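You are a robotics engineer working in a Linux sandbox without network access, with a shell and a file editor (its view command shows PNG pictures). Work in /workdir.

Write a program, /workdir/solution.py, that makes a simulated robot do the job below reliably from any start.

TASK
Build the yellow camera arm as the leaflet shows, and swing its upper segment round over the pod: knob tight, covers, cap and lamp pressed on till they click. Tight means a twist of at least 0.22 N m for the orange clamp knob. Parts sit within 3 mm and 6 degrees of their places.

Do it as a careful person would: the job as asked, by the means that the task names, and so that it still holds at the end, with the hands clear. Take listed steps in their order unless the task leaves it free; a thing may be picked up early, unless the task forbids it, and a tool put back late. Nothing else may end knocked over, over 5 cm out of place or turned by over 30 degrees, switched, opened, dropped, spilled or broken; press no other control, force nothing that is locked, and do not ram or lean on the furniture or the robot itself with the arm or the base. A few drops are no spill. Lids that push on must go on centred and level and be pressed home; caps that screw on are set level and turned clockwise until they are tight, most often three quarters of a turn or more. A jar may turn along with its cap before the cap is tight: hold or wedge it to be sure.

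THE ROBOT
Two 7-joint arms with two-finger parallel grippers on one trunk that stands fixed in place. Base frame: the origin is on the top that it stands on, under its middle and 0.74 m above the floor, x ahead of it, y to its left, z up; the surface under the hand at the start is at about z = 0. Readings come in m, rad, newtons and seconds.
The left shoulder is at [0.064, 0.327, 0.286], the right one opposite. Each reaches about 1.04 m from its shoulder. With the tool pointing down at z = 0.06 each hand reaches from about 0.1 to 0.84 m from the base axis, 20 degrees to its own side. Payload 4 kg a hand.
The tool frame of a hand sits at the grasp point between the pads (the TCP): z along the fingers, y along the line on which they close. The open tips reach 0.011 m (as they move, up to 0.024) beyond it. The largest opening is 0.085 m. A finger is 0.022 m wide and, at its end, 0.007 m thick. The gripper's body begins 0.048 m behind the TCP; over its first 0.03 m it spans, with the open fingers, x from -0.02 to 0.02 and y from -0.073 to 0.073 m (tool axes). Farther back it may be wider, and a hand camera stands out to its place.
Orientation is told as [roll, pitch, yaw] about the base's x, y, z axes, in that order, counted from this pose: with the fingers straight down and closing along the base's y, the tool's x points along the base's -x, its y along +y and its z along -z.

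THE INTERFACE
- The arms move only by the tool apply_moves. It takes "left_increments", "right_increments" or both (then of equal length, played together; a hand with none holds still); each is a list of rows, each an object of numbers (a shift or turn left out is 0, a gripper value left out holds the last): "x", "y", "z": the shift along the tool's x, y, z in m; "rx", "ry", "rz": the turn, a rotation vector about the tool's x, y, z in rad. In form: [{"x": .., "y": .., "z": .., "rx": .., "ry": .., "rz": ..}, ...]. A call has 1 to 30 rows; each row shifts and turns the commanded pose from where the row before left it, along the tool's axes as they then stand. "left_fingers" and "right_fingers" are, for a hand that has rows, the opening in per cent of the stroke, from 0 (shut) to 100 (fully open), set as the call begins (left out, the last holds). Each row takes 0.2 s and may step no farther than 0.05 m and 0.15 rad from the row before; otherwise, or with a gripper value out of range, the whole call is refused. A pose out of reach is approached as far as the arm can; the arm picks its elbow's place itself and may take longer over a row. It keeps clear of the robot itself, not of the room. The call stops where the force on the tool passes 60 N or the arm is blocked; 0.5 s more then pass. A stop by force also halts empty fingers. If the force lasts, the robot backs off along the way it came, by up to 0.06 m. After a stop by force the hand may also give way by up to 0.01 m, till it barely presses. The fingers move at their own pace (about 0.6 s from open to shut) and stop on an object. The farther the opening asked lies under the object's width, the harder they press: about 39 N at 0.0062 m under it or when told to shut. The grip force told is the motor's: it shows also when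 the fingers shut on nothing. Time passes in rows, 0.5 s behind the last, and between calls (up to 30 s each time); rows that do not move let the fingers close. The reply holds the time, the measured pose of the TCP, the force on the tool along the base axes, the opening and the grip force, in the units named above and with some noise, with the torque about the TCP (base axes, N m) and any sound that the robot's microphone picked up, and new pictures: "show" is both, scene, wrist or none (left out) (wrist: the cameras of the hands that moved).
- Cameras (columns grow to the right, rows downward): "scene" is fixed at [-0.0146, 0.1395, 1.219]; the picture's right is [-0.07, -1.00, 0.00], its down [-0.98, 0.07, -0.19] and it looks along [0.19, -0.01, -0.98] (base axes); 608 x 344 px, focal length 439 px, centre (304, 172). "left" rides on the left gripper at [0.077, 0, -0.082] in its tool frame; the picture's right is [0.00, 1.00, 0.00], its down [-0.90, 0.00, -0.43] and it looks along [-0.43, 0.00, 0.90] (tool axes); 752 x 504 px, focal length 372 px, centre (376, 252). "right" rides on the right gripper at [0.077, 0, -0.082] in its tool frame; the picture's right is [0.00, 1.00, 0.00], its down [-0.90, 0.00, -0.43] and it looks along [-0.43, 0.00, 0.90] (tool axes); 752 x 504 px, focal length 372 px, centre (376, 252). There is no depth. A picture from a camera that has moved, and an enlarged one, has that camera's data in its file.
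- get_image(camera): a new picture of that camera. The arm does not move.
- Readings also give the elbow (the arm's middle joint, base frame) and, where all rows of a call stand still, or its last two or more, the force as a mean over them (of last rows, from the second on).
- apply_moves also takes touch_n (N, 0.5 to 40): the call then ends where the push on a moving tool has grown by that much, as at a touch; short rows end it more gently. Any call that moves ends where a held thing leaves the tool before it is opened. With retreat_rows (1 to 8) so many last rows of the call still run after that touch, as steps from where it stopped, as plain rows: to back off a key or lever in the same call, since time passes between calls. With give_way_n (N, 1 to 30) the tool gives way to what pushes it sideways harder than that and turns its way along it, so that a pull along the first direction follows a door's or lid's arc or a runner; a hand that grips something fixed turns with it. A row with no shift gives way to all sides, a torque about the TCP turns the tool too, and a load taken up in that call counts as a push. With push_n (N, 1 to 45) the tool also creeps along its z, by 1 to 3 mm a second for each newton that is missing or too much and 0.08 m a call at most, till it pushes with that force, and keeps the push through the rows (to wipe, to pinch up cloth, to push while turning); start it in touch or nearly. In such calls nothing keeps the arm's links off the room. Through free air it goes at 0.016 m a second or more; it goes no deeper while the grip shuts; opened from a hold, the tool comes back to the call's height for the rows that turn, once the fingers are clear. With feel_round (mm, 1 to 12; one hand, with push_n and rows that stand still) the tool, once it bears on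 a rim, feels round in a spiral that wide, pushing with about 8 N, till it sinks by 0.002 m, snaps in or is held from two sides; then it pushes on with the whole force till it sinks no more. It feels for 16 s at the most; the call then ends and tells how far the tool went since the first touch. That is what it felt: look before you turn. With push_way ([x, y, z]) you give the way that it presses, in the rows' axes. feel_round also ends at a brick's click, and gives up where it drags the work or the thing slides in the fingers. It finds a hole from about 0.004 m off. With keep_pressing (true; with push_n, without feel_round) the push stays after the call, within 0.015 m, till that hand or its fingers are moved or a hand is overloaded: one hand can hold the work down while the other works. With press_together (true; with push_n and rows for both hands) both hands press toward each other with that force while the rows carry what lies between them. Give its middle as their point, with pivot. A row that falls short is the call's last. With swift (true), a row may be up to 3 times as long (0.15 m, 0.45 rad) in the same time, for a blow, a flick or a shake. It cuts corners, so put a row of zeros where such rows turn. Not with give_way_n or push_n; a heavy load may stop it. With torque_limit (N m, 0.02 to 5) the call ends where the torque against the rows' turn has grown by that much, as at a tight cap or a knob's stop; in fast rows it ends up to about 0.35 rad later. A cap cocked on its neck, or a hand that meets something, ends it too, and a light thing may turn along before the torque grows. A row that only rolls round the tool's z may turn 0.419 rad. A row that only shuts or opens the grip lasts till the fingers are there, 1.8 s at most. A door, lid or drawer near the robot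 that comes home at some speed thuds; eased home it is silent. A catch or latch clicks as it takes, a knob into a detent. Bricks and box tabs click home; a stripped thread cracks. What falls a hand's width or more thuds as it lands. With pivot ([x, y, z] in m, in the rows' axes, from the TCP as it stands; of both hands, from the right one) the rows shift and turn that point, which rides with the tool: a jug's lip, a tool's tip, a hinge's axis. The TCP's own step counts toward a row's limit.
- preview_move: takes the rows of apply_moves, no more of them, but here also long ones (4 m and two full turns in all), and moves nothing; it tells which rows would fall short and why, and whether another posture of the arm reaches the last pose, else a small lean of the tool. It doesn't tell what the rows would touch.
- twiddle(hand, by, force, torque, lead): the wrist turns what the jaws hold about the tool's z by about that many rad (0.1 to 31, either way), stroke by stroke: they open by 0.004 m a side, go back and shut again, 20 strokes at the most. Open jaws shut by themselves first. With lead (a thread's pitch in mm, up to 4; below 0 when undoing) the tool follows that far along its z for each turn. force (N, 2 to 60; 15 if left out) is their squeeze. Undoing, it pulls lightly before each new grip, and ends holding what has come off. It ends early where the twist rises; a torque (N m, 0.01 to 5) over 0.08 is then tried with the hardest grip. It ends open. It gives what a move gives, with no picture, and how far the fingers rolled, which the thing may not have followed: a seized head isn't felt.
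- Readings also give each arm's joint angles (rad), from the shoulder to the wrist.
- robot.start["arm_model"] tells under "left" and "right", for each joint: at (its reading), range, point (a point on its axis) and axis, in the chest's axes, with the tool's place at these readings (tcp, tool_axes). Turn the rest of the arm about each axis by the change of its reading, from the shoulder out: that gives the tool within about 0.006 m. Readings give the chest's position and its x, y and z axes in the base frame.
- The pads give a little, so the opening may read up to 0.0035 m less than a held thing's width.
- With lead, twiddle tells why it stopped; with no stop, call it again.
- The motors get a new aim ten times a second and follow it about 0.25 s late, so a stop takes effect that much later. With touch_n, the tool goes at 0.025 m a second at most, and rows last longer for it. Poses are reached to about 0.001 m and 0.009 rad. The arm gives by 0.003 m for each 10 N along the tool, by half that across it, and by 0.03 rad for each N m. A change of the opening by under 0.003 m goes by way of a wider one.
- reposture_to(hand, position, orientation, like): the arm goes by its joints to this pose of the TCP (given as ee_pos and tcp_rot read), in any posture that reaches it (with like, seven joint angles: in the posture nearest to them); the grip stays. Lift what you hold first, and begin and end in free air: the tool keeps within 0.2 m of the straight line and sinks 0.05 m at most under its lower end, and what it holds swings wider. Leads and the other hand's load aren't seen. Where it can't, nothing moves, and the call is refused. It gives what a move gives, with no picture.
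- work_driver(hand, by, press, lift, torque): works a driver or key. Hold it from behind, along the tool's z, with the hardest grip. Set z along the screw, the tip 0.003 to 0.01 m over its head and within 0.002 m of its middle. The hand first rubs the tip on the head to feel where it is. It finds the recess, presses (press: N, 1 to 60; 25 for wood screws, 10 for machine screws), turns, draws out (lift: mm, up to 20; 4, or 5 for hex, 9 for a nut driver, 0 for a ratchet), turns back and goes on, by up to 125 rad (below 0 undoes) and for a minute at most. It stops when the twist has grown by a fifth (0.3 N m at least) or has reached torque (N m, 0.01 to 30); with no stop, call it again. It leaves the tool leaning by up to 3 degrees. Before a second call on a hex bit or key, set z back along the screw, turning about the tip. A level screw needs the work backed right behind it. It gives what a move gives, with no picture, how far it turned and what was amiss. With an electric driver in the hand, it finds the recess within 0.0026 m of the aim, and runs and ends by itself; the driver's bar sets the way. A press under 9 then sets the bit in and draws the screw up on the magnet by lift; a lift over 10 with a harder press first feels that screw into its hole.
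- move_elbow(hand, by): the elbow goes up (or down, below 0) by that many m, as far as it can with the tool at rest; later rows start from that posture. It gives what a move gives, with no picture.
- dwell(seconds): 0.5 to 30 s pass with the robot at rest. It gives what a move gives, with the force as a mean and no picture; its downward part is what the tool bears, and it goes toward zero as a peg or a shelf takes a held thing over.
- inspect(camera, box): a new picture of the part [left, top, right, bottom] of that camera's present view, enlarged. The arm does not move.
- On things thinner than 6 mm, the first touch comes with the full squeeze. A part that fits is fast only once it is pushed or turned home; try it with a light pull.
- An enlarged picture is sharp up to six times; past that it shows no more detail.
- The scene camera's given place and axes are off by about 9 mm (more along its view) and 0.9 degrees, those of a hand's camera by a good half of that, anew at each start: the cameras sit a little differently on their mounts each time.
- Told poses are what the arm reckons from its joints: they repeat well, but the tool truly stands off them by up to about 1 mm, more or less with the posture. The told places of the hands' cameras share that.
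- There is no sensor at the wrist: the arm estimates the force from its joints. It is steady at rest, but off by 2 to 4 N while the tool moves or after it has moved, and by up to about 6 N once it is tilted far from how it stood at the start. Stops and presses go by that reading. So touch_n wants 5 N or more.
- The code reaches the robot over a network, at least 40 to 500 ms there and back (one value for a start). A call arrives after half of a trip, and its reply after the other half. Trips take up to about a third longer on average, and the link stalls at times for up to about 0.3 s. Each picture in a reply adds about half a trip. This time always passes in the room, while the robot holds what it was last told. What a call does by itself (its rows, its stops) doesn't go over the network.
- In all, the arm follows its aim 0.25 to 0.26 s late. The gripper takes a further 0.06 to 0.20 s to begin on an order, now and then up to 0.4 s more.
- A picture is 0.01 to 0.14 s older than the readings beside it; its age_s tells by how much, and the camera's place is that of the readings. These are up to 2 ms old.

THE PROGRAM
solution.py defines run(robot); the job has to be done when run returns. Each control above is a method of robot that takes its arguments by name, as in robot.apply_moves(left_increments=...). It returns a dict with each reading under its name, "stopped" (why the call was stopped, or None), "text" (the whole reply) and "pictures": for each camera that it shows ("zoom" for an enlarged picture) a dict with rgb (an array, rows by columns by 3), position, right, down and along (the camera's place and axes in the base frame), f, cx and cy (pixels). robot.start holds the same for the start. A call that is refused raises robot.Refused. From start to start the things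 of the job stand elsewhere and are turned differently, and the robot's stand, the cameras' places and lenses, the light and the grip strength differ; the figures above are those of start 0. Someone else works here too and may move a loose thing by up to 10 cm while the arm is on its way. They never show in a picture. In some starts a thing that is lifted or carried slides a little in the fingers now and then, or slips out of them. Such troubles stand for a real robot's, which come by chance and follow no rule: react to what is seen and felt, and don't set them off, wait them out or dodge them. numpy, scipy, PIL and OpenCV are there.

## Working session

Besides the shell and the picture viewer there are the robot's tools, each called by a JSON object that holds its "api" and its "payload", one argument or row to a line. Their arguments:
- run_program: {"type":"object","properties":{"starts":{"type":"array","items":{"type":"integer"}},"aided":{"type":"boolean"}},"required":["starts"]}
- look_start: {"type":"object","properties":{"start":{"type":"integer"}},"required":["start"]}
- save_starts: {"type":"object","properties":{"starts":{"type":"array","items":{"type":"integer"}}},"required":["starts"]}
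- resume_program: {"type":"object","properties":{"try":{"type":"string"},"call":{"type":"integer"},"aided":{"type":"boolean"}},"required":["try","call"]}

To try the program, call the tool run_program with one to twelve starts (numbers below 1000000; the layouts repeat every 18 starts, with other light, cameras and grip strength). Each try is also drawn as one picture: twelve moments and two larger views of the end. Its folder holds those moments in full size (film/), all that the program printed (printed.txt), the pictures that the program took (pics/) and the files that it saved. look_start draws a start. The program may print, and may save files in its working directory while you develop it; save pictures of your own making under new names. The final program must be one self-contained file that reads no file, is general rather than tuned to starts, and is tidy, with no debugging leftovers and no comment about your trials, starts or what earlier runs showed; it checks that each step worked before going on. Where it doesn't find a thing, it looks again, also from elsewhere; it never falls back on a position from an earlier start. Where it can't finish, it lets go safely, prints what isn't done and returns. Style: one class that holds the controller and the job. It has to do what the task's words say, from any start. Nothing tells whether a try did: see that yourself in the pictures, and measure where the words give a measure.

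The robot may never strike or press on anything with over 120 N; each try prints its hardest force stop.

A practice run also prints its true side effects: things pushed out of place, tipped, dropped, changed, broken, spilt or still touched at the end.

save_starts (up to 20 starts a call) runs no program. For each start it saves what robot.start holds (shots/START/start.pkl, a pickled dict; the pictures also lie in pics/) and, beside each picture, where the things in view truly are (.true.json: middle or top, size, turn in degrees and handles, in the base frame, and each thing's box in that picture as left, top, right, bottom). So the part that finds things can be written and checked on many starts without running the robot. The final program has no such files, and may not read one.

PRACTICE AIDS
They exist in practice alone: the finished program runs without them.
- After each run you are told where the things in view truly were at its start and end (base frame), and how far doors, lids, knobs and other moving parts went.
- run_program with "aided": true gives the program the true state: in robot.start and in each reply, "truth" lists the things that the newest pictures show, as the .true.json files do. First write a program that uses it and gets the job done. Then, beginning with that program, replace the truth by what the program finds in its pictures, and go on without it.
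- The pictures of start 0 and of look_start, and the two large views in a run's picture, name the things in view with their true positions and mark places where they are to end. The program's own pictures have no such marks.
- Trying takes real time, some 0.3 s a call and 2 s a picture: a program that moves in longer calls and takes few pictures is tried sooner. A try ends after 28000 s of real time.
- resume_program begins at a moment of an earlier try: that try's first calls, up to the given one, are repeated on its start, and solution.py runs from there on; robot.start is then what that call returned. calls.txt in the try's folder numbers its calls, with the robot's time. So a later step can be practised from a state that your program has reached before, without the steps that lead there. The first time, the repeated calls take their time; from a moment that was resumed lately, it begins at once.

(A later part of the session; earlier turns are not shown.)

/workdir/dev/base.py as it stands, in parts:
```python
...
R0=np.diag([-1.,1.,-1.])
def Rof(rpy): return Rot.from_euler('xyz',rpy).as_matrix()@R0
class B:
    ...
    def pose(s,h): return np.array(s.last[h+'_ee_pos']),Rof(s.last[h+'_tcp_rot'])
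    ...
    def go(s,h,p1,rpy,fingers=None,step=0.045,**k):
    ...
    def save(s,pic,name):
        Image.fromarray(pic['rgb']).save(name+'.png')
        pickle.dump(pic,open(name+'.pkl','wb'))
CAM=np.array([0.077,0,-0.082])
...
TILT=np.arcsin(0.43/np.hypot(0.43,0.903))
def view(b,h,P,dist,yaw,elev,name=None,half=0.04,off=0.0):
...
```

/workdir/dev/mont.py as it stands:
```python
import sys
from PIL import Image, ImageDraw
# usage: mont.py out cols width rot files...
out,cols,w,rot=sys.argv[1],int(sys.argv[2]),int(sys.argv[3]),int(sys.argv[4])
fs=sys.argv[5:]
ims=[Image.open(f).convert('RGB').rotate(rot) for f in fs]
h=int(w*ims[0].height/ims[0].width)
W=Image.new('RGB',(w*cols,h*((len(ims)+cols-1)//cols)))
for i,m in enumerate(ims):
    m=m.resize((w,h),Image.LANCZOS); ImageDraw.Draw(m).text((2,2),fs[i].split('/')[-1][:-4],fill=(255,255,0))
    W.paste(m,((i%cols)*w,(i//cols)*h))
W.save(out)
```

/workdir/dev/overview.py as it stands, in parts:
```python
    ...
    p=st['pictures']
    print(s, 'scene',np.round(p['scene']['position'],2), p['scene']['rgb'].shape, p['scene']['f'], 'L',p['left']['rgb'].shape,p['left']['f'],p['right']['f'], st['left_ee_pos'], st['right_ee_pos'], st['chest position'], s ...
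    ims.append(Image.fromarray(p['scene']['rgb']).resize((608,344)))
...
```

View /workdir/dev/t.png

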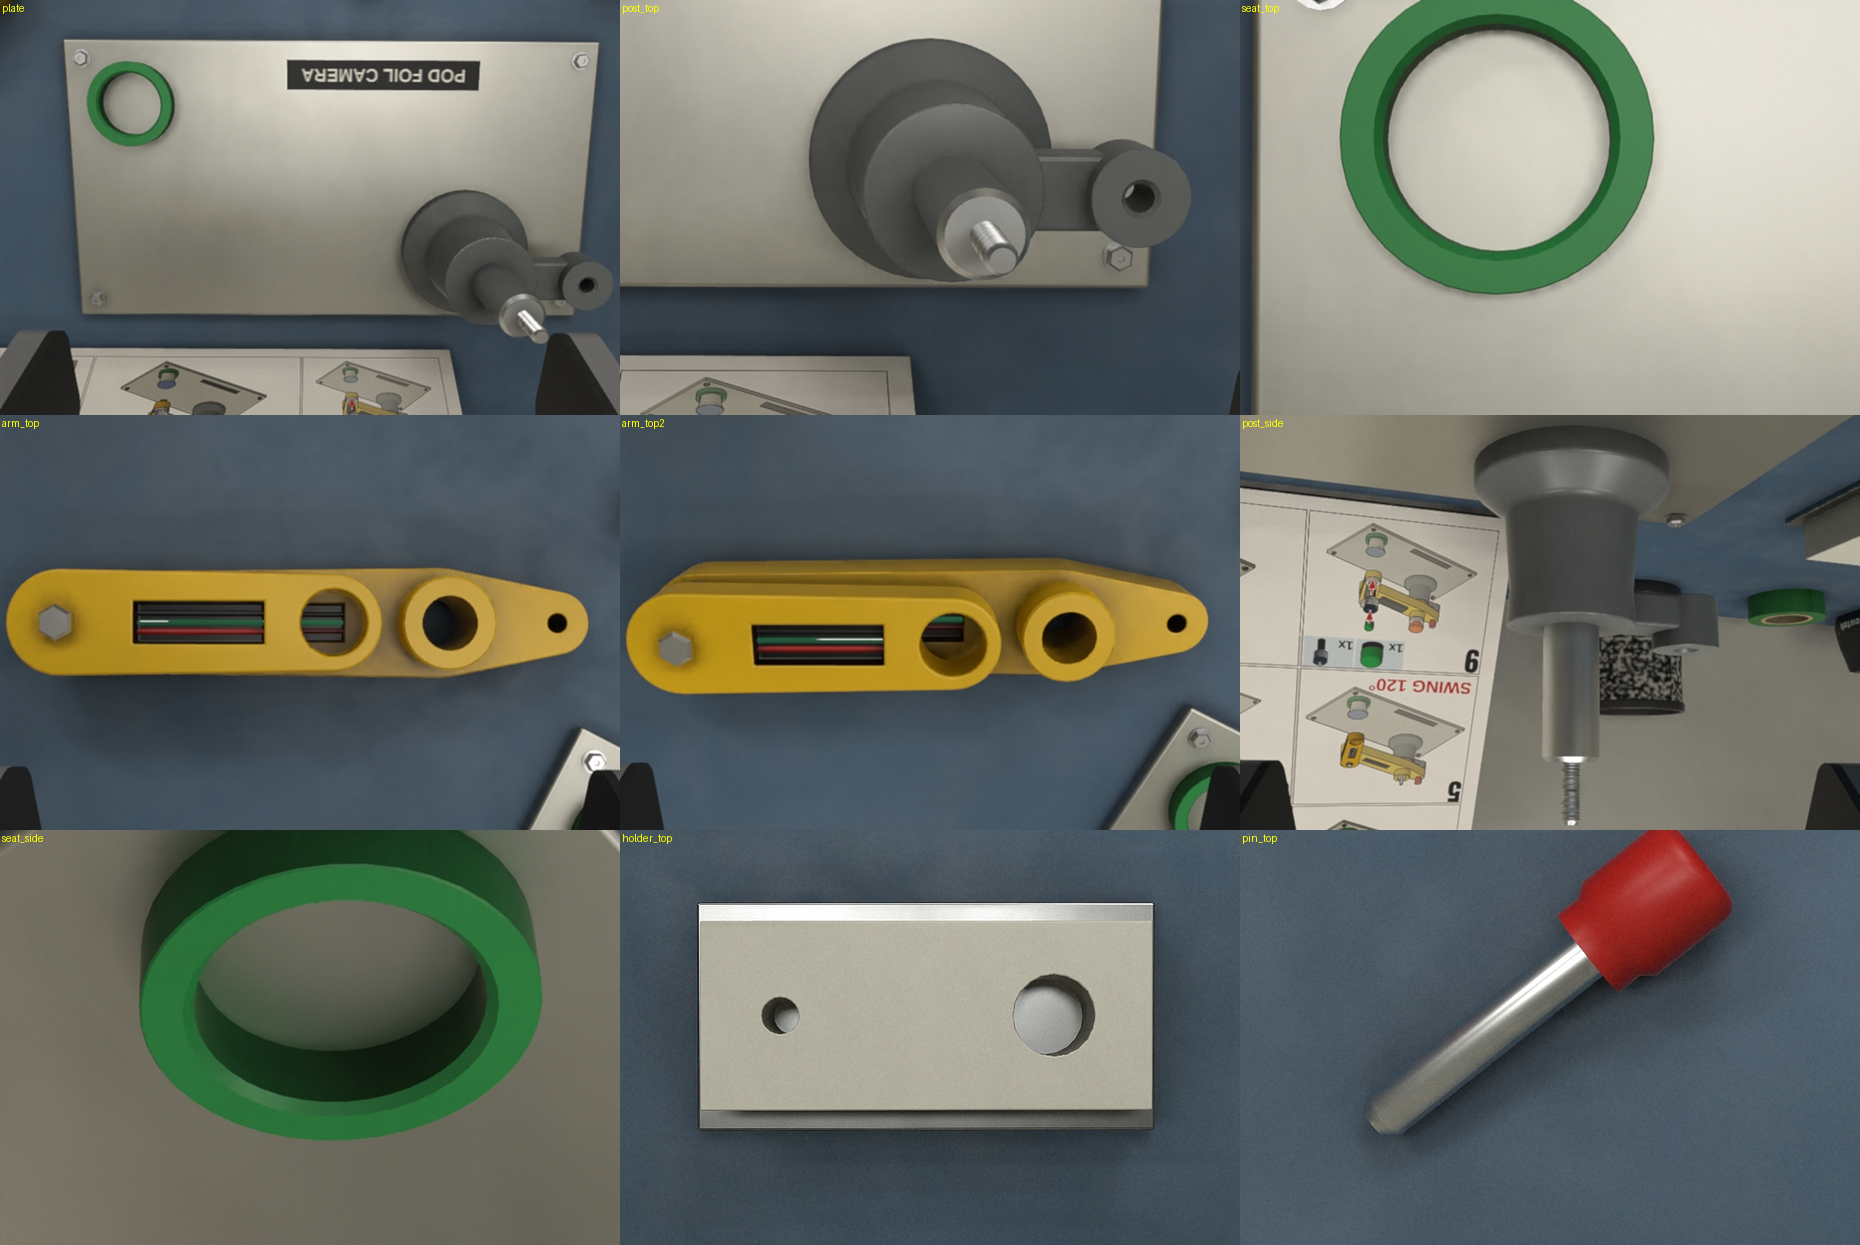

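View /workdir/dev/t2.png

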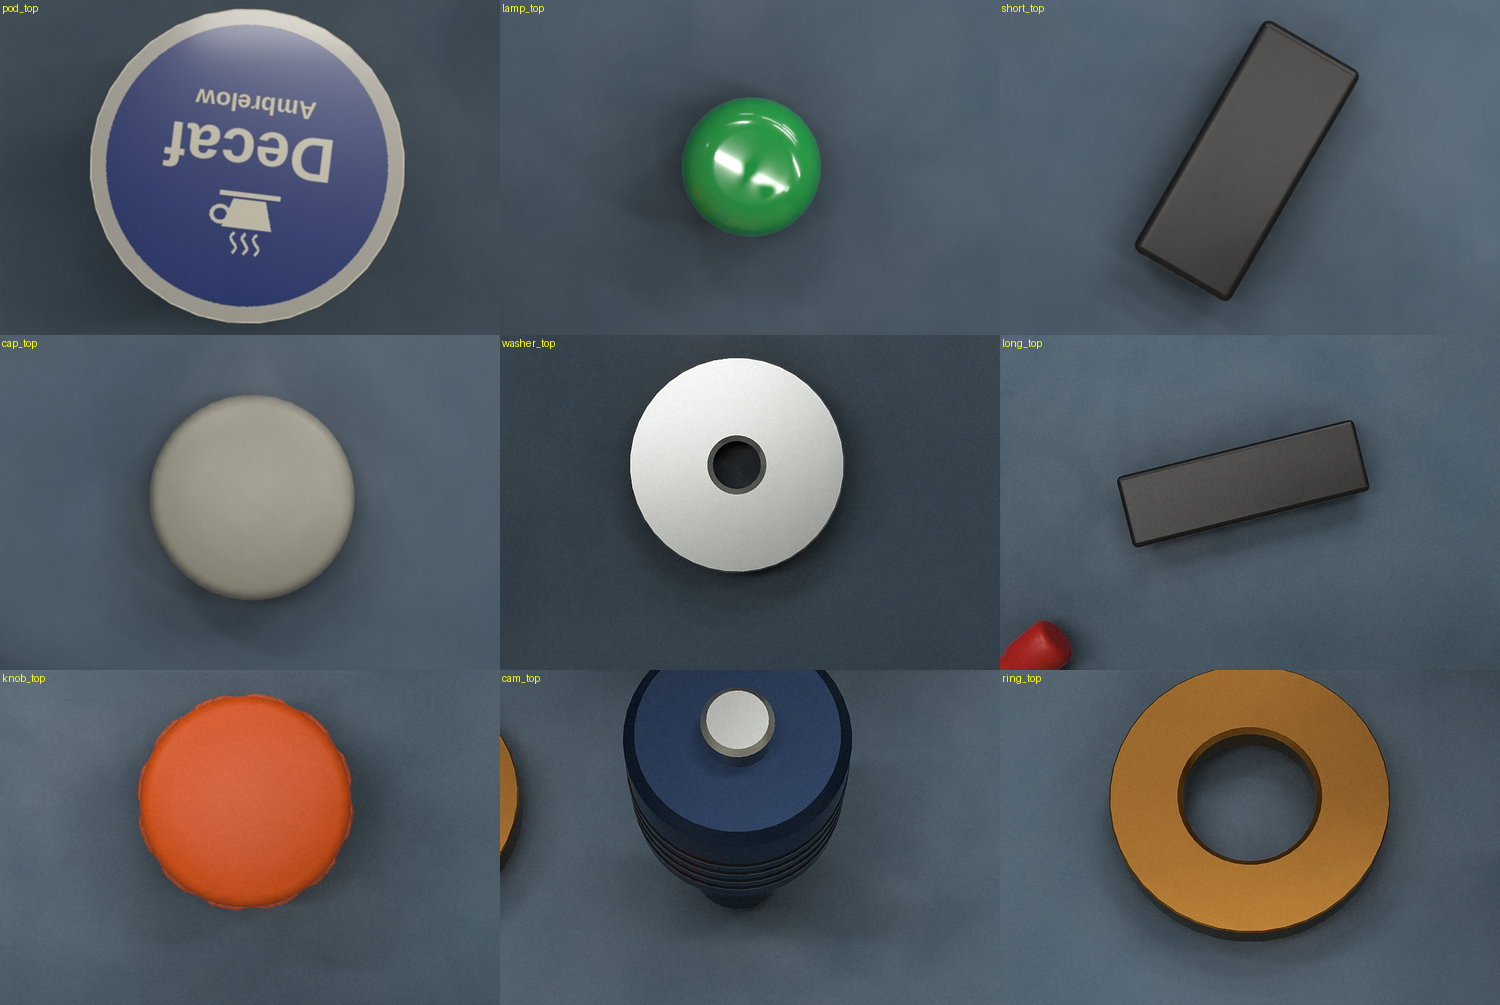

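```bash
cd /workdir; cat dev/base.py > solution.py; cat >> solution.py <<'E'
def tip(w): return 0.011+np.sqrt(0.0575**2-(w/2-0.0055)**2)-0.044
def run(robot):
    b=B(robot)
    T={t['name']:t for t in robot.start['truth']}
    H=np.pi/2
    b.go('left',[0.4,0.4,0.3],[0,0,0])
    b.go('right',[0.35,-0.3,0.3],[0,0,0])
    jobs=[('left','thick washer','washer',0.001,0),('left','orange clamp knob','knob',0.015,0),('left','long cable cover','long',0.006,-76),('left','red locating pin','pin',0.001,None),('left','round camera','cam',0.065,0),('left','bronze thrust ring','ring',0.001,-60),
      ('right','test pod','pod',0.03,0),('right','green signal lamp','lamp',0.01,0),('right','short cable cover','short',0.006,-1),('right','grey elbow cap','cap',0.006,0),('right','nylon sleeve','sleeve',0.024,90),('right','yellow jointed arm','arm',0.012,-63+180)]
    for h,n,k,zt,yaw in jobs:
        o='right' if h=='left' else 'left'; s=1 if h=='left' else -1
        t=T[n]; c=np.array(t['centre']); w=t['size'][1]
        if k=='pin':
            yaw=-38; c[:2]+=0.022*np.array([-0.62,0.78]); yaw=-51
        yaw=np.radians(yaw)
        if k=='arm': yaw=np.radians(-63)
        z=zt+tip(w)
        b.go(h,[c[0],c[1],0.25],[0,0,yaw],fingers=min(100,(w+0.02)/0.085*100))
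        b.go(h,[c[0],c[1],z+0.02],[0,0,yaw])
        b.go(h,[c[0],c[1],z],[0,0,yaw],step=0.01)
        r=robot.apply_moves(**{h+'_increments':[{}],h+'_fingers':0},show='wrist'); b.last=r
        print(k,r[h+'_width'],r[h+'_gripper_force'],r[h+'_ee_pos'],r[h+'_ft_force'])
        r=b.go(h,[c[0],c[1],0.25],[0,0,yaw],show='wrist'); b.save(r['pictures'][h],k+'_hand')
        print(k,r[h+'_width'],r[h+'_gripper_force'],r[h+'_ee_pos'],r[h+'_ft_force'])
        b.go(h,[0.38,0.12*s,0.33],[0,0,-H*s if k!='arm' else 0])
        P=np.array([0.38,0.12*s,0.33-z+t['size'][2]/2*(k!='pin')+0.007*(k=='pin')])
        half={'cam':0.055,'arm':0.1,'long':0.035,'pin':0.035}.get(k,0.028)
        view(b,o,P,0.25,H*s,0.0,k+'_side',half)
        if k=='washer':
            pic=view(b,o,[0.38,0.12*s,0.42],0.33,H*s,0.0,'grip_a',0.16)
        if k in('washer','long','short'):
            b.go(h,[0.38,0.12*s,0.33],[0,0,0]); view(b,o,P,0.25,H*s,0.0,k+'_side2',half)
            if k=='washer': pic=view(b,o,[0.38,0.12*s,0.42],0.33,H*s,0.0,'grip_b',0.16)
        view(b,o,P,0.25,H*s,-0.5,k+'_under',half)
        b.go(o,[0.38,-0.3*s,0.3],[0,0,0])
        b.go(h,[c[0],c[1],0.25],[0,0,yaw])
        b.go(h,[c[0],c[1],z+0.02],[0,0,yaw])
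        b.go(h,[c[0],c[1],z+0.0005],[0,0,yaw],step=0.01)
        b.last=robot.apply_moves(**{h+'_increments':[{}],h+'_fingers':min(100,(w+0.02)/0.085*100)})
        b.go(h,[c[0],c[1],0.25],[0,0,yaw])
        b.go(h,[0.38,0.3*s,0.3],[0,0,0],fingers=100)
E
```

```text
(no output)
```

{"api": "run_program", "payload": {
  "starts": [0],
  "aided": true
}}

```text
start 0: the program ran to its end; ended at 448 s after 219 calls; force stops 0; side effects: none; picture: runs/006_start0/film.png
truly, at the start (base frame, m): bronze thrust ring middle [0.153, 0.243, 0.004], turned 167.0 degrees; yellow jointed arm middle [0.322, -0.25, 0.025], turned -63.0 degrees; red locating pin middle [0.341, 0.431, 0.007], turned -141.0 degrees; test pod middle [0.412, -0.449, 0.022], turned -97.0 degrees; thick washer middle [0.437, 0.51, 0.004], turned -132.0 degrees; nylon sleeve middle [0.086, -0.172, 0.015], turned 97.0 degrees; round camera middle [0.166, 0.317, 0.044], turned 138.0 degrees; orange clamp knob middle [0.251, 0.262, 0.014], turned 94.0 degrees; long cable cover middle [0.267, 0.521, 0.007], turned -76.0 degrees; short cable cover middle [0.205, 0.036, 0.007], turned -1.0 degrees; grey elbow cap middle [0.253, 0.099, 0.008], turned -119.0 degrees; green signal lamp middle [0.191, -0.121, 0.013], turned 177.0 degrees; parts holder middle [0.455, 0.38, 0.013], turned -90.0 degrees; pen pot middle [0.675, 0.3, 0.049], turned -90.0 degrees; leaflet middle [0.624, -0.045, 0.133], turned -90.0 degrees; insulating tape middle [0.65, 0.43, 0.01], turned -90.0 degrees
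truly, at the end (base frame, m): bronze thrust ring middle [0.153, 0.243, 0.004], turned 167.0 degrees; yellow jointed arm middle [0.323, -0.251, 0.025], turned -63.0 degrees; red locating pin middle [0.341, 0.431, 0.007], turned -141.0 degrees; test pod middle [0.475, -0.306, 0.022], turned 11.0 degrees; thick washer middle [0.436, 0.51, 0.004], turned -133.0 degrees; nylon sleeve middle [0.086, -0.172, 0.015], turned 97.0 degrees; round camera middle [0.166, 0.317, 0.044], turned 138.0 degrees; orange clamp knob middle [0.251, 0.262, 0.014], turned 94.0 degrees; long cable cover middle [0.267, 0.521, 0.007], turned -76.0 degrees; short cable cover middle [0.205, 0.036, 0.007], turned -1.0 degrees; grey elbow cap middle [0.253, 0.099, 0.008], turned -119.0 degrees; green signal lamp middle [0.193, -0.12, 0.013], turned 175.0 degrees; camera arm upper segment middle [0.352, -0.308, 0.049], turned to 0.0 degrees (shut 0.0, open 120.0); parts holder middle [0.468, 0.354, 0.013], turned -90.0 degrees; pen pot middle [0.675, 0.3, 0.049], turned -90.0 degrees; tape measure middle [0.675, -0.36, 0.033], turned -110.0 degrees
truly, parts that move: camera arm upper segment turns from 0 (shut) to 120 (open) degrees: 0 at the start, 0 to 0.1 on the way, 0 at the end
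-1.3, 0.9, -0.7]
stopped stopped in row 4 (right hand): the arm was blocked (upper arm on something outside); the commanded pose is now the measured one
knob 0.0 31.0 [0.2534, 0.2606, 0.0864] [-2.9, -0.8, -0.5]
knob 0.0 31.3 [0.251, 0.2627, 0.2501] [-0.4, 0.1, -1.4]
stopped stopped in row 3 (right hand): the arm was blocked (upper arm on something outside); the commanded pose is now the measured one
long 0.0 31.3 [0.2881, 0.4728, 0.2205] [0.3, 0.0, 0.6]
long 0.0 31.5 [0.2873, 0.4729, 0.2203] [0.9, -0.4, 0.2]
stopped stopped in row 3 (right hand): the arm was blocked (upper arm on something outside); the commanded pose is now the measured one
pin 0.0176 38.6 [0.3277, 0.4481, 0.0255] [-0.2, -0.4, -0.4]
pin 0.0176 39.0 [0.3261, 0.4483, 0.2498] [-1.6, -0.9, -1.6]
stopped stopped in row 3 (right hand): the arm was blocked (upper arm on something outside); the commanded pose is now the measured one
cam 0.0 31.4 [0.1927, 0.3154, 0.256] [-0.4, -0.7, -1.3]
cam 0.0 31.2 [0.1927, 0.3154, 0.256] [-0.6, -0.8, -1.5]
stopped stopped in row 3 (right hand): the arm was blocked (upper arm on something outside); the commanded pose is now the measured one
ring 0.0 31.1 [0.1657, 0.2458, 0.2523] [0.5, -0.2, -0.7]
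ring 0.0 31.4 [0.1657, 0.2458, 0.2523] [0.6, -0.3, -0.6]
pod 0.0 31.8 [0.4118, -0.4488, 0.051] [2.7, 0.5, 0.0]
pod 0.0 31.2 [0.4115, -0.4499, 0.2495] [1.6, 1.2, -0.8]
stopped stopped in row 3 (left hand): the arm was blocked (upper arm on something outside); the commanded pose is now the measured one
lamp 0.0232 38.7 [0.1905, -0.1211, 0.0339] [2.3, 1.7, -0.1]
lamp 0.0232 38.9 [0.19, -0.1207, 0.2502] [1.8, 0.8, -0.9]
stopped stopped in row 4 (left hand): the arm was blocked (upper arm on something outside); the commanded pose is now the measured one
short 0.026 38.7 [0.2048, 0.0364, 0.03] [0.5, 0.9, 0.1]
short 0.026 38.5 [0.2048, 0.0366, 0.2495] [1.4, 0.2, -0.4]
stopped stopped in row 4 (left hand): the arm was blocked (upper arm on something outside); the commanded pose is now the measured one
cap 0.0356 38.5 [0.2533, 0.0986, 0.0299] [2.4, 1.5, -0.5]
cap 0.0356 38.5 [0.2521, 0.0984, 0.2499] [1.8, 0.7, -0.2]
stopped stopped in row 4 (left hand): the arm was blocked (upper arm on something outside); the commanded pose is now the measured one
sleeve 0.0 30.9 [0.0863, -0.1712, 0.1482] [2.4, 0.2, -1.6]
sleeve 0.0 31.5 [0.0859, -0.1709, 0.1734] [1.7, 1.9, -1.7]
arm 0.0491 39.2 [0.3212, -0.2494, 0.0326] [0.9, 1.5, 2.5]
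arm 0.0491 38.5 [0.3217, -0.2512, 0.25] [0.0, 0.8, -5.4]
```

```bash
cd /workdir; d=runs/006_start0; head -5 $d/printed.txt; ls $d/*.png | grep -v _w
```

```text
washer 0.0377 38.5 [0.4383, 0.5106, 0.0243] [-1.3, -1.2, 2.0]
washer 0.0372 38.5 [0.4362, 0.51, 0.2493] [-1.3, 0.9, -0.7]
stopped stopped in row 4 (right hand): the arm was blocked (upper arm on something outside); the commanded pose is now the measured one
knob 0.0 31.0 [0.2534, 0.2606, 0.0864] [-2.9, -0.8, -0.5]
knob 0.0 31.3 [0.251, 0.2627, 0.2501] [-0.4, 0.1, -1.4]
runs/006_start0/arm_hand.png
runs/006_start0/arm_side.png
runs/006_start0/arm_under.png
runs/006_start0/cam_hand.png
runs/006_start0/cam_side.png
runs/006_start0/cam_under.png
runs/006_start0/cap_hand.png
runs/006_start0/cap_side.png
runs/006_start0/cap_under.png
runs/006_start0/film.png
runs/006_start0/grip_a.png
runs/006_start0/grip_b.png
runs/006_start0/knob_hand.png
runs/006_start0/knob_side.png
runs/006_start0/knob_under.png
runs/006_start0/lamp_hand.png
runs/006_start0/lamp_side.png
runs/006_start0/lamp_under.png
runs/006_start0/long_hand.png
runs/006_start0/long_side.png
runs/006_start0/long_side2.png
runs/006_start0/long_under.png
runs/006_start0/pin_hand.png
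runs/006_start0/pin_side.png
runs/006_start0/pin_under.png
runs/006_start0/pod_hand.png
runs/006_start0/pod_side.png
runs/006_start0/pod_under.png
runs/006_start0/ring_hand.png
runs/006_start0/ring_side.png
runs/006_start0/ring_under.png
runs/006_start0/short_hand.png
runs/006_start0/short_side.png
runs/006_start0/short_side2.png
runs/006_start0/short_under.png
runs/006_start0/sleeve_hand.png
runs/006_start0/sleeve_side.png
runs/006_start0/sleeve_under.png
runs/006_start0/washer_hand.png
runs/006_start0/washer_side.png
runs/006_start0/washer_side2.png
runs/006_start0/washer_under.png
```

View /workdir/runs/006_start0/film.png

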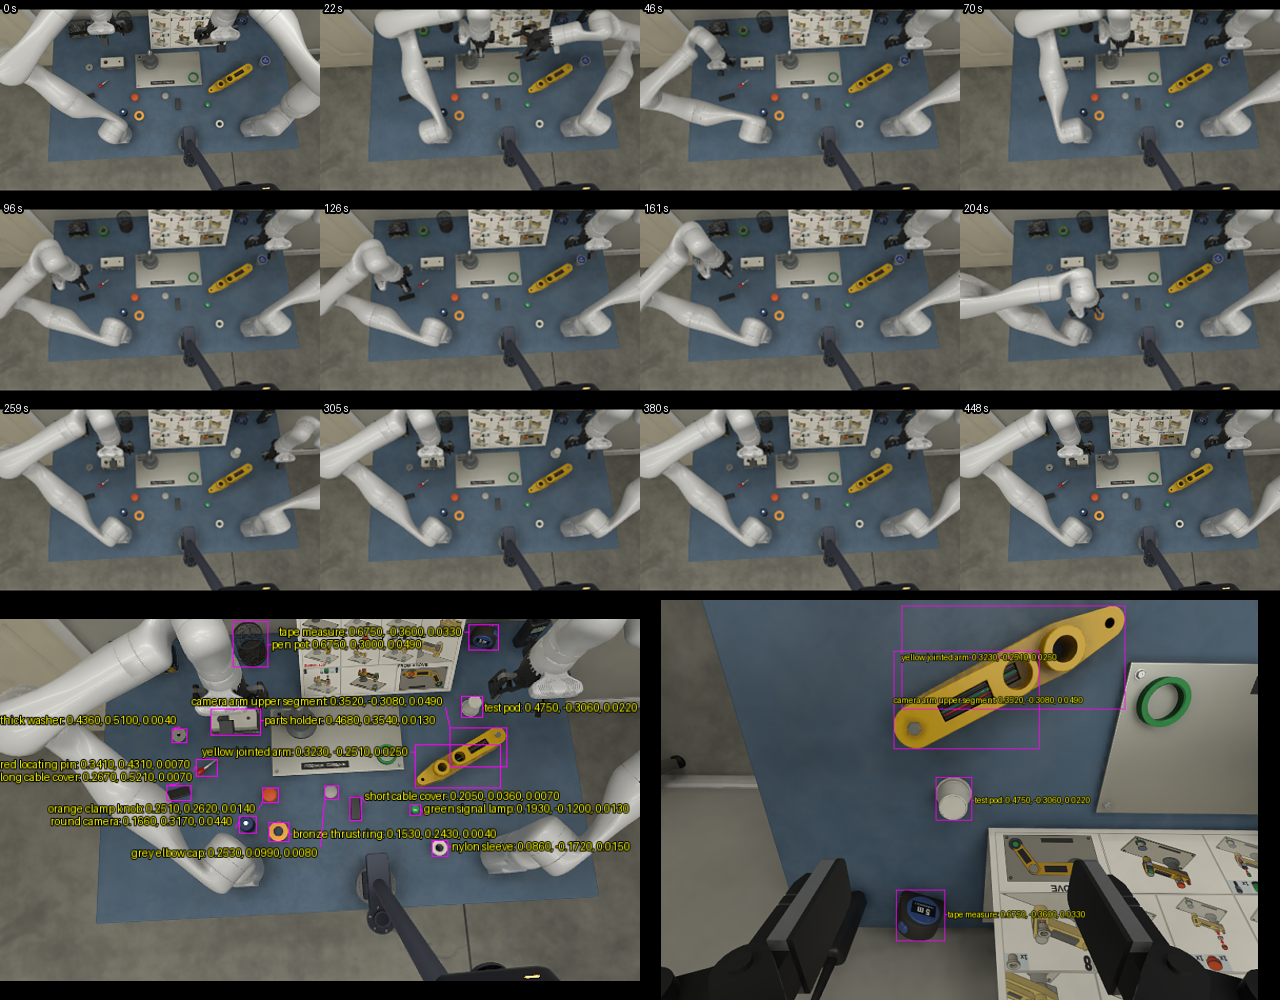

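```bash
cd /workdir; d=runs/006_start0; python3 dev/mont.py dev/t.png 4 470 180 $d/{grip_a,grip_b,washer_side,washer_hand,pin_side,pin_hand,lamp_side,lamp_hand,short_side,short_side2,short_hand,cap_side,cap_hand,arm_side,arm_hand,pod_hand}.png
```

```text
(no output)
```

View /workdir/dev/t.png

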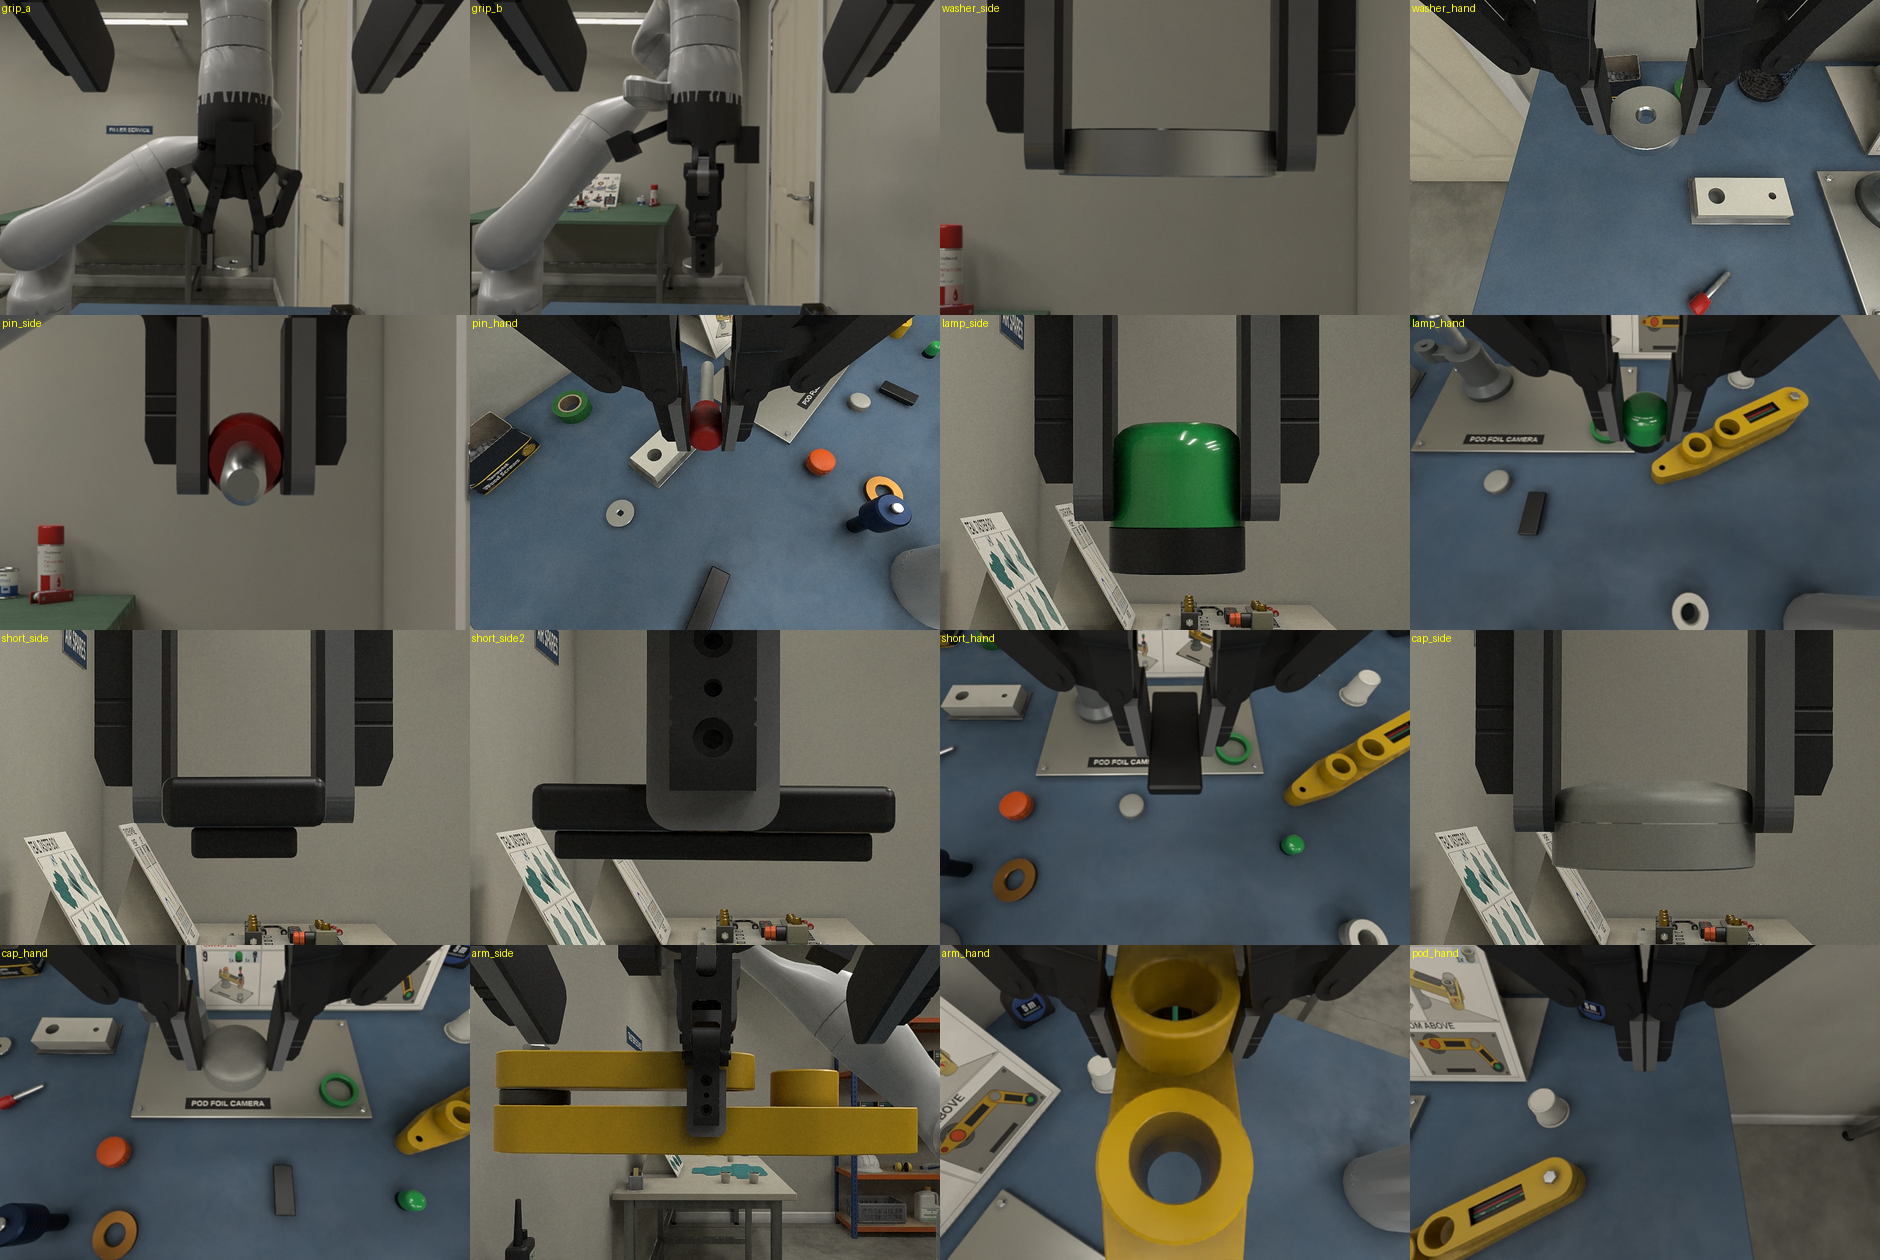

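```bash
cd /workdir; cat > dev/kin.py <<'E'
import numpy as np
from scipy.spatial.transform import Rotation as Rot
def rz(a):
    a=np.asarray(a,float); c,s=np.cos(a),np.sin(a); o=np.zeros_like(a)
    return np.stack([c,-s,o,s,c,o,o,o,o+1],-1).reshape(a.shape+(3,3))
def ry(a):
    a=np.asarray(a,float); c,s=np.cos(a),np.sin(a); o=np.zeros_like(a)
    return np.stack([c,o,s,o,o+1,o,-s,o,c],-1).reshape(a.shape+(3,3))
def wrap(a): return (a+np.pi)%(2*np.pi)-np.pi
class Kin:
    def __init__(s,start,h):
        m=start['arm_model'][h]
        P=np.array(m['point']);A=np.array(m['axis']);A/=np.linalg.norm(A,axis=1)[:,None]
        tcp=np.array(m['tcp']);R=np.array(m['tool_axes']).T
        for i in range(6,-1,-1):
            M=Rot.from_rotvec(-A[i]*m['at'][i]).as_matrix()
            P[i+1:]=(P[i+1:]-P[i])@M.T+P[i];A[i+1:]=A[i+1:]@M.T;tcp=M@(tcp-P[i])+P[i];R=M@R
        c=np.array(start['chest position'])
        s.P=np.vstack([P,tcp])+c; s.sign=np.sign(A[:,1]+A[:,2]); s.Rt=np.round(R); s.lim=np.array(m['range'])
        s.S=np.array([*s.P[0,:2],s.P[1,2]]); s.L=np.diff(s.P[[1,3,5,7],2])
    def fk(s,q):
        t=np.asarray(q)*s.sign; R=np.broadcast_to(np.eye(3),t.shape[:-1]+(3,3)); p=np.broadcast_to(s.P[0],t.shape[:-1]+(3,))
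        pts=[p];ax=[]
        for i in range(7):
            ax.append(R[...,1 if i%2 else 2]*s.sign[i])
            R=R@(ry if i%2 else rz)(t[...,i]); p=p+R@(s.P[i+1]-s.P[i]); pts.append(p)
        return np.stack(pts,-2),np.stack(ax,-2),R@s.Rt
    def refine(s,q,p,R,n=3):
        for _ in range(n):
            pts,ax,Rq=s.fk(q)
            J=np.concatenate([np.cross(ax,pts[...,7:,:]-pts[...,:7,:]),ax],-1)
            E=R@np.swapaxes(Rq,-1,-2)
            e=np.concatenate([p-pts[...,7,:],0.5*np.stack([E[...,2,1]-E[...,1,2],E[...,0,2]-E[...,2,0],E[...,1,0]-E[...,0,1]],-1)],-1)
            q=q+(J@np.linalg.solve(np.swapaxes(J,-1,-2)@J+1e-5*np.eye(6),e[...,None]))[...,0]
        return q
    def ik(s,p,R,psi,flip=False):
        W=p-s.L[2]*R[...,2]; d=W-s.S; D=np.linalg.norm(d,axis=-1); n=d/D[...,None]
        a=(D*D+s.L[0]**2-s.L[1]**2)/(2*D); r2=s.L[0]**2-a*a; ok=r2>0; r=np.sqrt(np.maximum(r2,1e-6))
        side=np.cross([0,0,1.],n); side/=np.linalg.norm(side,axis=-1,keepdims=True)+1e-9; up=np.cross(n,side)
        psi=np.asarray(psi,float)
        u=(a[...,None]*n+r[...,None]*(np.cos(psi)[...,None]*up+np.sin(psi)[...,None]*side))/s.L[0]
        f=(d-u*s.L[0])/s.L[1]
        t1=np.arctan2(u[...,1],u[...,0]); t2=np.arccos(np.clip(u[...,2],-1,1))
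        if flip: t1,t2=wrap(t1+np.pi),-t2
        M=rz(t1)@ry(t2); g=np.einsum('...ji,...j->...i',M,f)
        t3=np.arctan2(g[...,1],g[...,0]); t4=np.arccos(np.clip(g[...,2],-1,1))
        N=np.swapaxes(M@rz(t3)@ry(t4),-1,-2)@R@s.Rt.T
        t5=np.arctan2(N[...,1,2],N[...,0,2]); t6=np.arccos(np.clip(N[...,2,2],-1,1)); t7=np.arctan2(N[...,2,1],-N[...,2,0])
        q=np.stack([t1,t2,t3,t4,t5,t6,t7],-1)*s.sign
        return s.refine(q,p,R),ok
E
cat dev/base.py dev/kin.py > solution.py; cat >> solution.py <<'E'
def rpy(R): return Rot.from_matrix(R@R0).as_euler('xyz')
def run(robot):
    np.set_printoptions(precision=3,suppress=True,linewidth=170)
    b=B(robot); K={h:Kin(robot.start,h) for h in('left','right')}
    def rep(h,p,R,psi=0.,flip=False):
        p=np.array(p,float); R=Rof(R) if np.ndim(R)==1 else R
        q,ok=K[h].ik(p,R,psi,flip); t=b.last['time']; q0=np.array(b.last[h+'_joint angles'])
        try: b.last=robot.reposture_to(hand=h,position=p.tolist(),orientation=rpy(R).tolist(),like=q.tolist())
        except robot.Refused as e: print('REFUSED',h,p,q,e); return False
        print(h,'want',p,q,'maxdq %.2f'%np.abs(q-q0).max(),'\n    got',b.last[h+'_ee_pos'],b.last[h+'_joint angles'],'dt %.1f'%(b.last['time']-t),b.last['stopped'],[ (k,v) for k,v in b.last.items() if not k.startswith(('left_','right_','chest','text','time','truth','pict','stopped'))])
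        return True
    def show(h,tag):
        q=b.last[h+'_joint angles']; pts,_,R=K[h].fk(q)
        print('  ',tag,b.last[h+'_ee_pos'],q,'fk err',(pts[7]-b.last[h+'_ee_pos'])*1000,'t',b.last['time'],b.last['stopped'])
    rep('left',[0.35,0.45,0.3],[0,0,0]); print(b.last['text'])
    b.last=robot.apply_moves(left_increments=[{}]*20); show('left','still')
    b.go('left',[0.35,0.45,0.12],[0,0,0]); show('left','down')
    b.go('left',[0.35,0.45,0.3],[0,0,0]); show('left','up')
    b.go('left',[0.35,0.45,0.3],[0,0,1.5]); show('left','yaw')
    b.go('left',[0.35,0.45,0.3],[0,0,0]); show('left','yaw back')
    rep('left',[0.35,0.45,0.3],[0,0,0],0.6)
    b.go('left',[0.35,0.45,0.12],[0,0,0]); show('left','down')
    rep('left',[0.35,0.45,0.3],[0,0,0],-0.6)
    b.go('left',[0.35,0.45,0.12],[0,0,0]); show('left','down')
    rep('left',[0.35,0.45,0.3],[0,0,0])
    rep('left',[0.06,0.7,0.3],[0,0,1.6])
    rep('left',[0.06,0.7,0.3],[0,0,1.6+2.5])
    rep('left',[-0.25,0.5,0.3],[0,0,3.3])
    rep('left',[0.4,0.3,0.3],[0,0,0.5])
    rep('left',[0.06,0.7,0.3],[0,0,2.0])
    rep('right',[0.4,-0.1,0.3],[0,0,1.0])
    def look(h,c,P,name,psi=0.):
        c=np.array(c,float); a=np.array(P)-c; a/=np.linalg.norm(a)
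        yaw=np.arctan2(a[1],a[0]); elev=-np.arcsin(a[2])
        R=rz(yaw)@Rof([0,-(np.pi/2-elev-TILT),0])
        if rep(h,c-R@CAM,R,psi): b.save(robot.get_image(camera=h)['pictures'][h],name)
    look('right',[0.35,-0.02,0.4],[0,0,0.1],'pole_a')
    look('right',[0.3,-0.15,0.45],[0,0,0.15],'pole_b')
    rep('right',[0.4,-0.1,0.3],[0,0,1.0])
    rep('right',[0.22,0.2,0.25],[0,0,1.8])
    rep('right',[0.166,0.317,0.2],[0,0,2.5])
    rep('right',[0.166,0.317,0.2],[0,0,3.1])
    b.go('right',[0.166,0.317,0.125],[0,0,3.1]); show('right','down')
    b.save(robot.get_image(camera='scene')['pictures']['scene'],'sc')
    for d in ([0.1,0,0],[0,0.1,0],[-0.1,0,0]):
        p,R=b.pose('right'); v=R.T@(-np.array(d))
        print(robot.preview_move(right_increments=[dict(x=v[0],y=v[1],z=v[2])])['text'])
E
```

```text
(no output)
```

{"api": "run_program", "payload": {
  "starts": [0]
}}

```text
start 0: the program ran to its end; ended at 150 s after 29 calls; force stops 0; side effects: none; picture: runs/007_start0/film.png
truly, at the start (base frame, m): bronze thrust ring middle [0.153, 0.243, 0.004], turned 167.0 degrees; yellow jointed arm middle [0.322, -0.25, 0.025], turned -63.0 degrees; red locating pin middle [0.341, 0.431, 0.007], turned -141.0 degrees; test pod middle [0.412, -0.449, 0.022], turned -97.0 degrees; thick washer middle [0.437, 0.51, 0.004], turned -132.0 degrees; nylon sleeve middle [0.086, -0.172, 0.015], turned 97.0 degrees; round camera middle [0.166, 0.317, 0.044], turned 138.0 degrees; orange clamp knob middle [0.251, 0.262, 0.014], turned 94.0 degrees; long cable cover middle [0.267, 0.521, 0.007], turned -76.0 degrees; short cable cover middle [0.205, 0.036, 0.007], turned -1.0 degrees; grey elbow cap middle [0.253, 0.099, 0.008], turned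 -119.0 degrees; green signal lamp middle [0.191, -0.121, 0.013], turned 177.0 degrees; parts holder middle [0.455, 0.38, 0.013], turned -90.0 degrees; pen pot middle [0.675, 0.3, 0.049], turned -90.0 degrees; leaflet middle [0.624, -0.045, 0.133], turned -90.0 degrees; insulating tape middle [0.65, 0.43, 0.01], turned -90.0 degrees
truly, at the end (base frame, m): bronze thrust ring middle [0.153, 0.243, 0.004], turned 167.0 degrees; yellow jointed arm middle [0.322, -0.25, 0.025], turned -63.0 degrees; red locating pin middle [0.341, 0.431, 0.007], turned -141.0 degrees; test pod middle [0.412, -0.449, 0.022], turned -97.0 degrees; thick washer middle [0.437, 0.51, 0.004], turned -132.0 degrees; nylon sleeve middle [0.086, -0.172, 0.015], turned 97.0 degrees; round camera middle [0.166, 0.317, 0.044], turned 138.0 degrees; orange clamp knob middle [0.251, 0.262, 0.014], turned 94.0 degrees; long cable cover middle [0.267, 0.521, 0.007], turned -76.0 degrees; short cable cover middle [0.205, 0.036, 0.007], turned -1.0 degrees; grey elbow cap middle [0.253, 0.099, 0.008], turned -119.0 degrees; parts holder middle [0.455, 0.38, 0.013], turned -90.0 degrees
truly, parts that move: camera arm upper segment turns from 0 (shut) to 120 (open) degrees: 0 at the start, 0 to 0 on the way, 0 at the end
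1.30 
    got [0.35, 0.4504, 0.3006] [-0.367, 0.037, 0.03, 1.847, 0.002, 1.262, -2.747] dt 4.1 None []
left want [0.06 0.7  0.3 ] [-1.573  0.165  0.001  1.702 -0.     1.275  3.116] maxdq 5.86 
    got [0.0596, 0.7, 0.2998] [-1.798, 0.178, -0.265, 1.695, 0.047, 1.276, 3.068] dt 17.6 None []
left want [0.06 0.7  0.3 ] [-1.573  0.165  0.001  1.702 -0.     1.275  0.616] maxdq 2.45 
    got [0.0595, 0.6999, 0.2998] [-1.504, 0.166, 0.087, 1.7, -0.017, 1.279, 0.641] dt 7.9 None []
left want [-0.25  0.5   0.3 ] [-2.643  0.127  0.002  1.747 -0.     1.267  2.486] maxdq 1.85 
    got [-0.2501, 0.4997, 0.2999] [-2.519, 0.126, 0.14, 1.747, -0.014, 1.271, 2.501] dt 6.2 None []
left want [0.4 0.3 0.3] [ 0.086  0.099  0.002  1.779 -0.     1.263  2.557] maxdq 2.61 
    got [0.3998, 0.2999, 0.2998] [0.005, 0.101, -0.091, 1.778, 0.014, 1.262, 2.541] dt 7.6 None []
left want [0.06 0.7  0.3 ] [-1.573  0.165  0.001  1.702 -0.     1.275  2.716] maxdq 1.58 
    got [0.0599, 0.7003, 0.2996] [-1.51, 0.166, 0.075, 1.7, -0.01, 1.279, 2.73] dt 5.0 None []
right want [ 0.4 -0.1  0.3] [ 0.592  0.258  0.001  1.581 -0.     1.302 -2.732] maxdq 5.19 
    got [0.4, -0.1, 0.3003] [0.627, 0.257, 0.045, 1.581, -0.012, 1.304, -2.717] dt 15.7 None []
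right want [ 0.246 -0.014  0.356] [ 0.777  0.309  0.001  1.414 -0.309  1.703 -0.83 ] maxdq 1.89 
    got [0.246, -0.0142, 0.3565] [0.74, 0.312, -0.054, 1.41, -0.295, 1.7, -0.845] dt 6.3 None []
REFUSED right [ 0.208 -0.104  0.404] [-2.587  0.016  3.183  1.641 -0.33   1.737 -0.996] it found no way there; nothing moved
right want [ 0.4 -0.1  0.3] [ 0.592  0.258  0.001  1.581 -0.     1.302 -2.732] maxdq 1.89 
    got [0.3997, -0.1001, 0.3001] [0.621, 0.258, 0.038, 1.58, -0.012, 1.306, -2.719] dt 7.0 None []
right want [0.22 0.2  0.25] [ 1.275  0.626  0.     1.162 -0.     1.354 -2.616] maxdq 0.65 
    got [0.2197, 0.2004, 0.2495] [1.278, 0.628, 0.002, 1.157, 0.002, 1.358, -2.615] dt 2.6 None []
REFUSED right [0.166 0.317 0.2  ] [ 1.406  0.948 -0.     0.693  0.     1.501 -2.048] it found no way there; nothing moved
REFUSED right [0.166 0.317 0.2  ] [ 1.406  0.948 -0.     0.693  0.     1.501 -1.448] it found no way there; nothing moved
   down [0.1727, 0.3018, 0.1421] [1.307, 0.948, -0.22, 0.902, 0.183, 1.306, -1.702] fk err [ 0.391 -0.008  0.294] t 149.0 None
right hand would fall short: row 1 (row 1: the arm would meet the other arm; short by 0.1 m and 0.0 rad; no clear posture reaches the last pose from here)
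every row is in reach
every row is in reach
```

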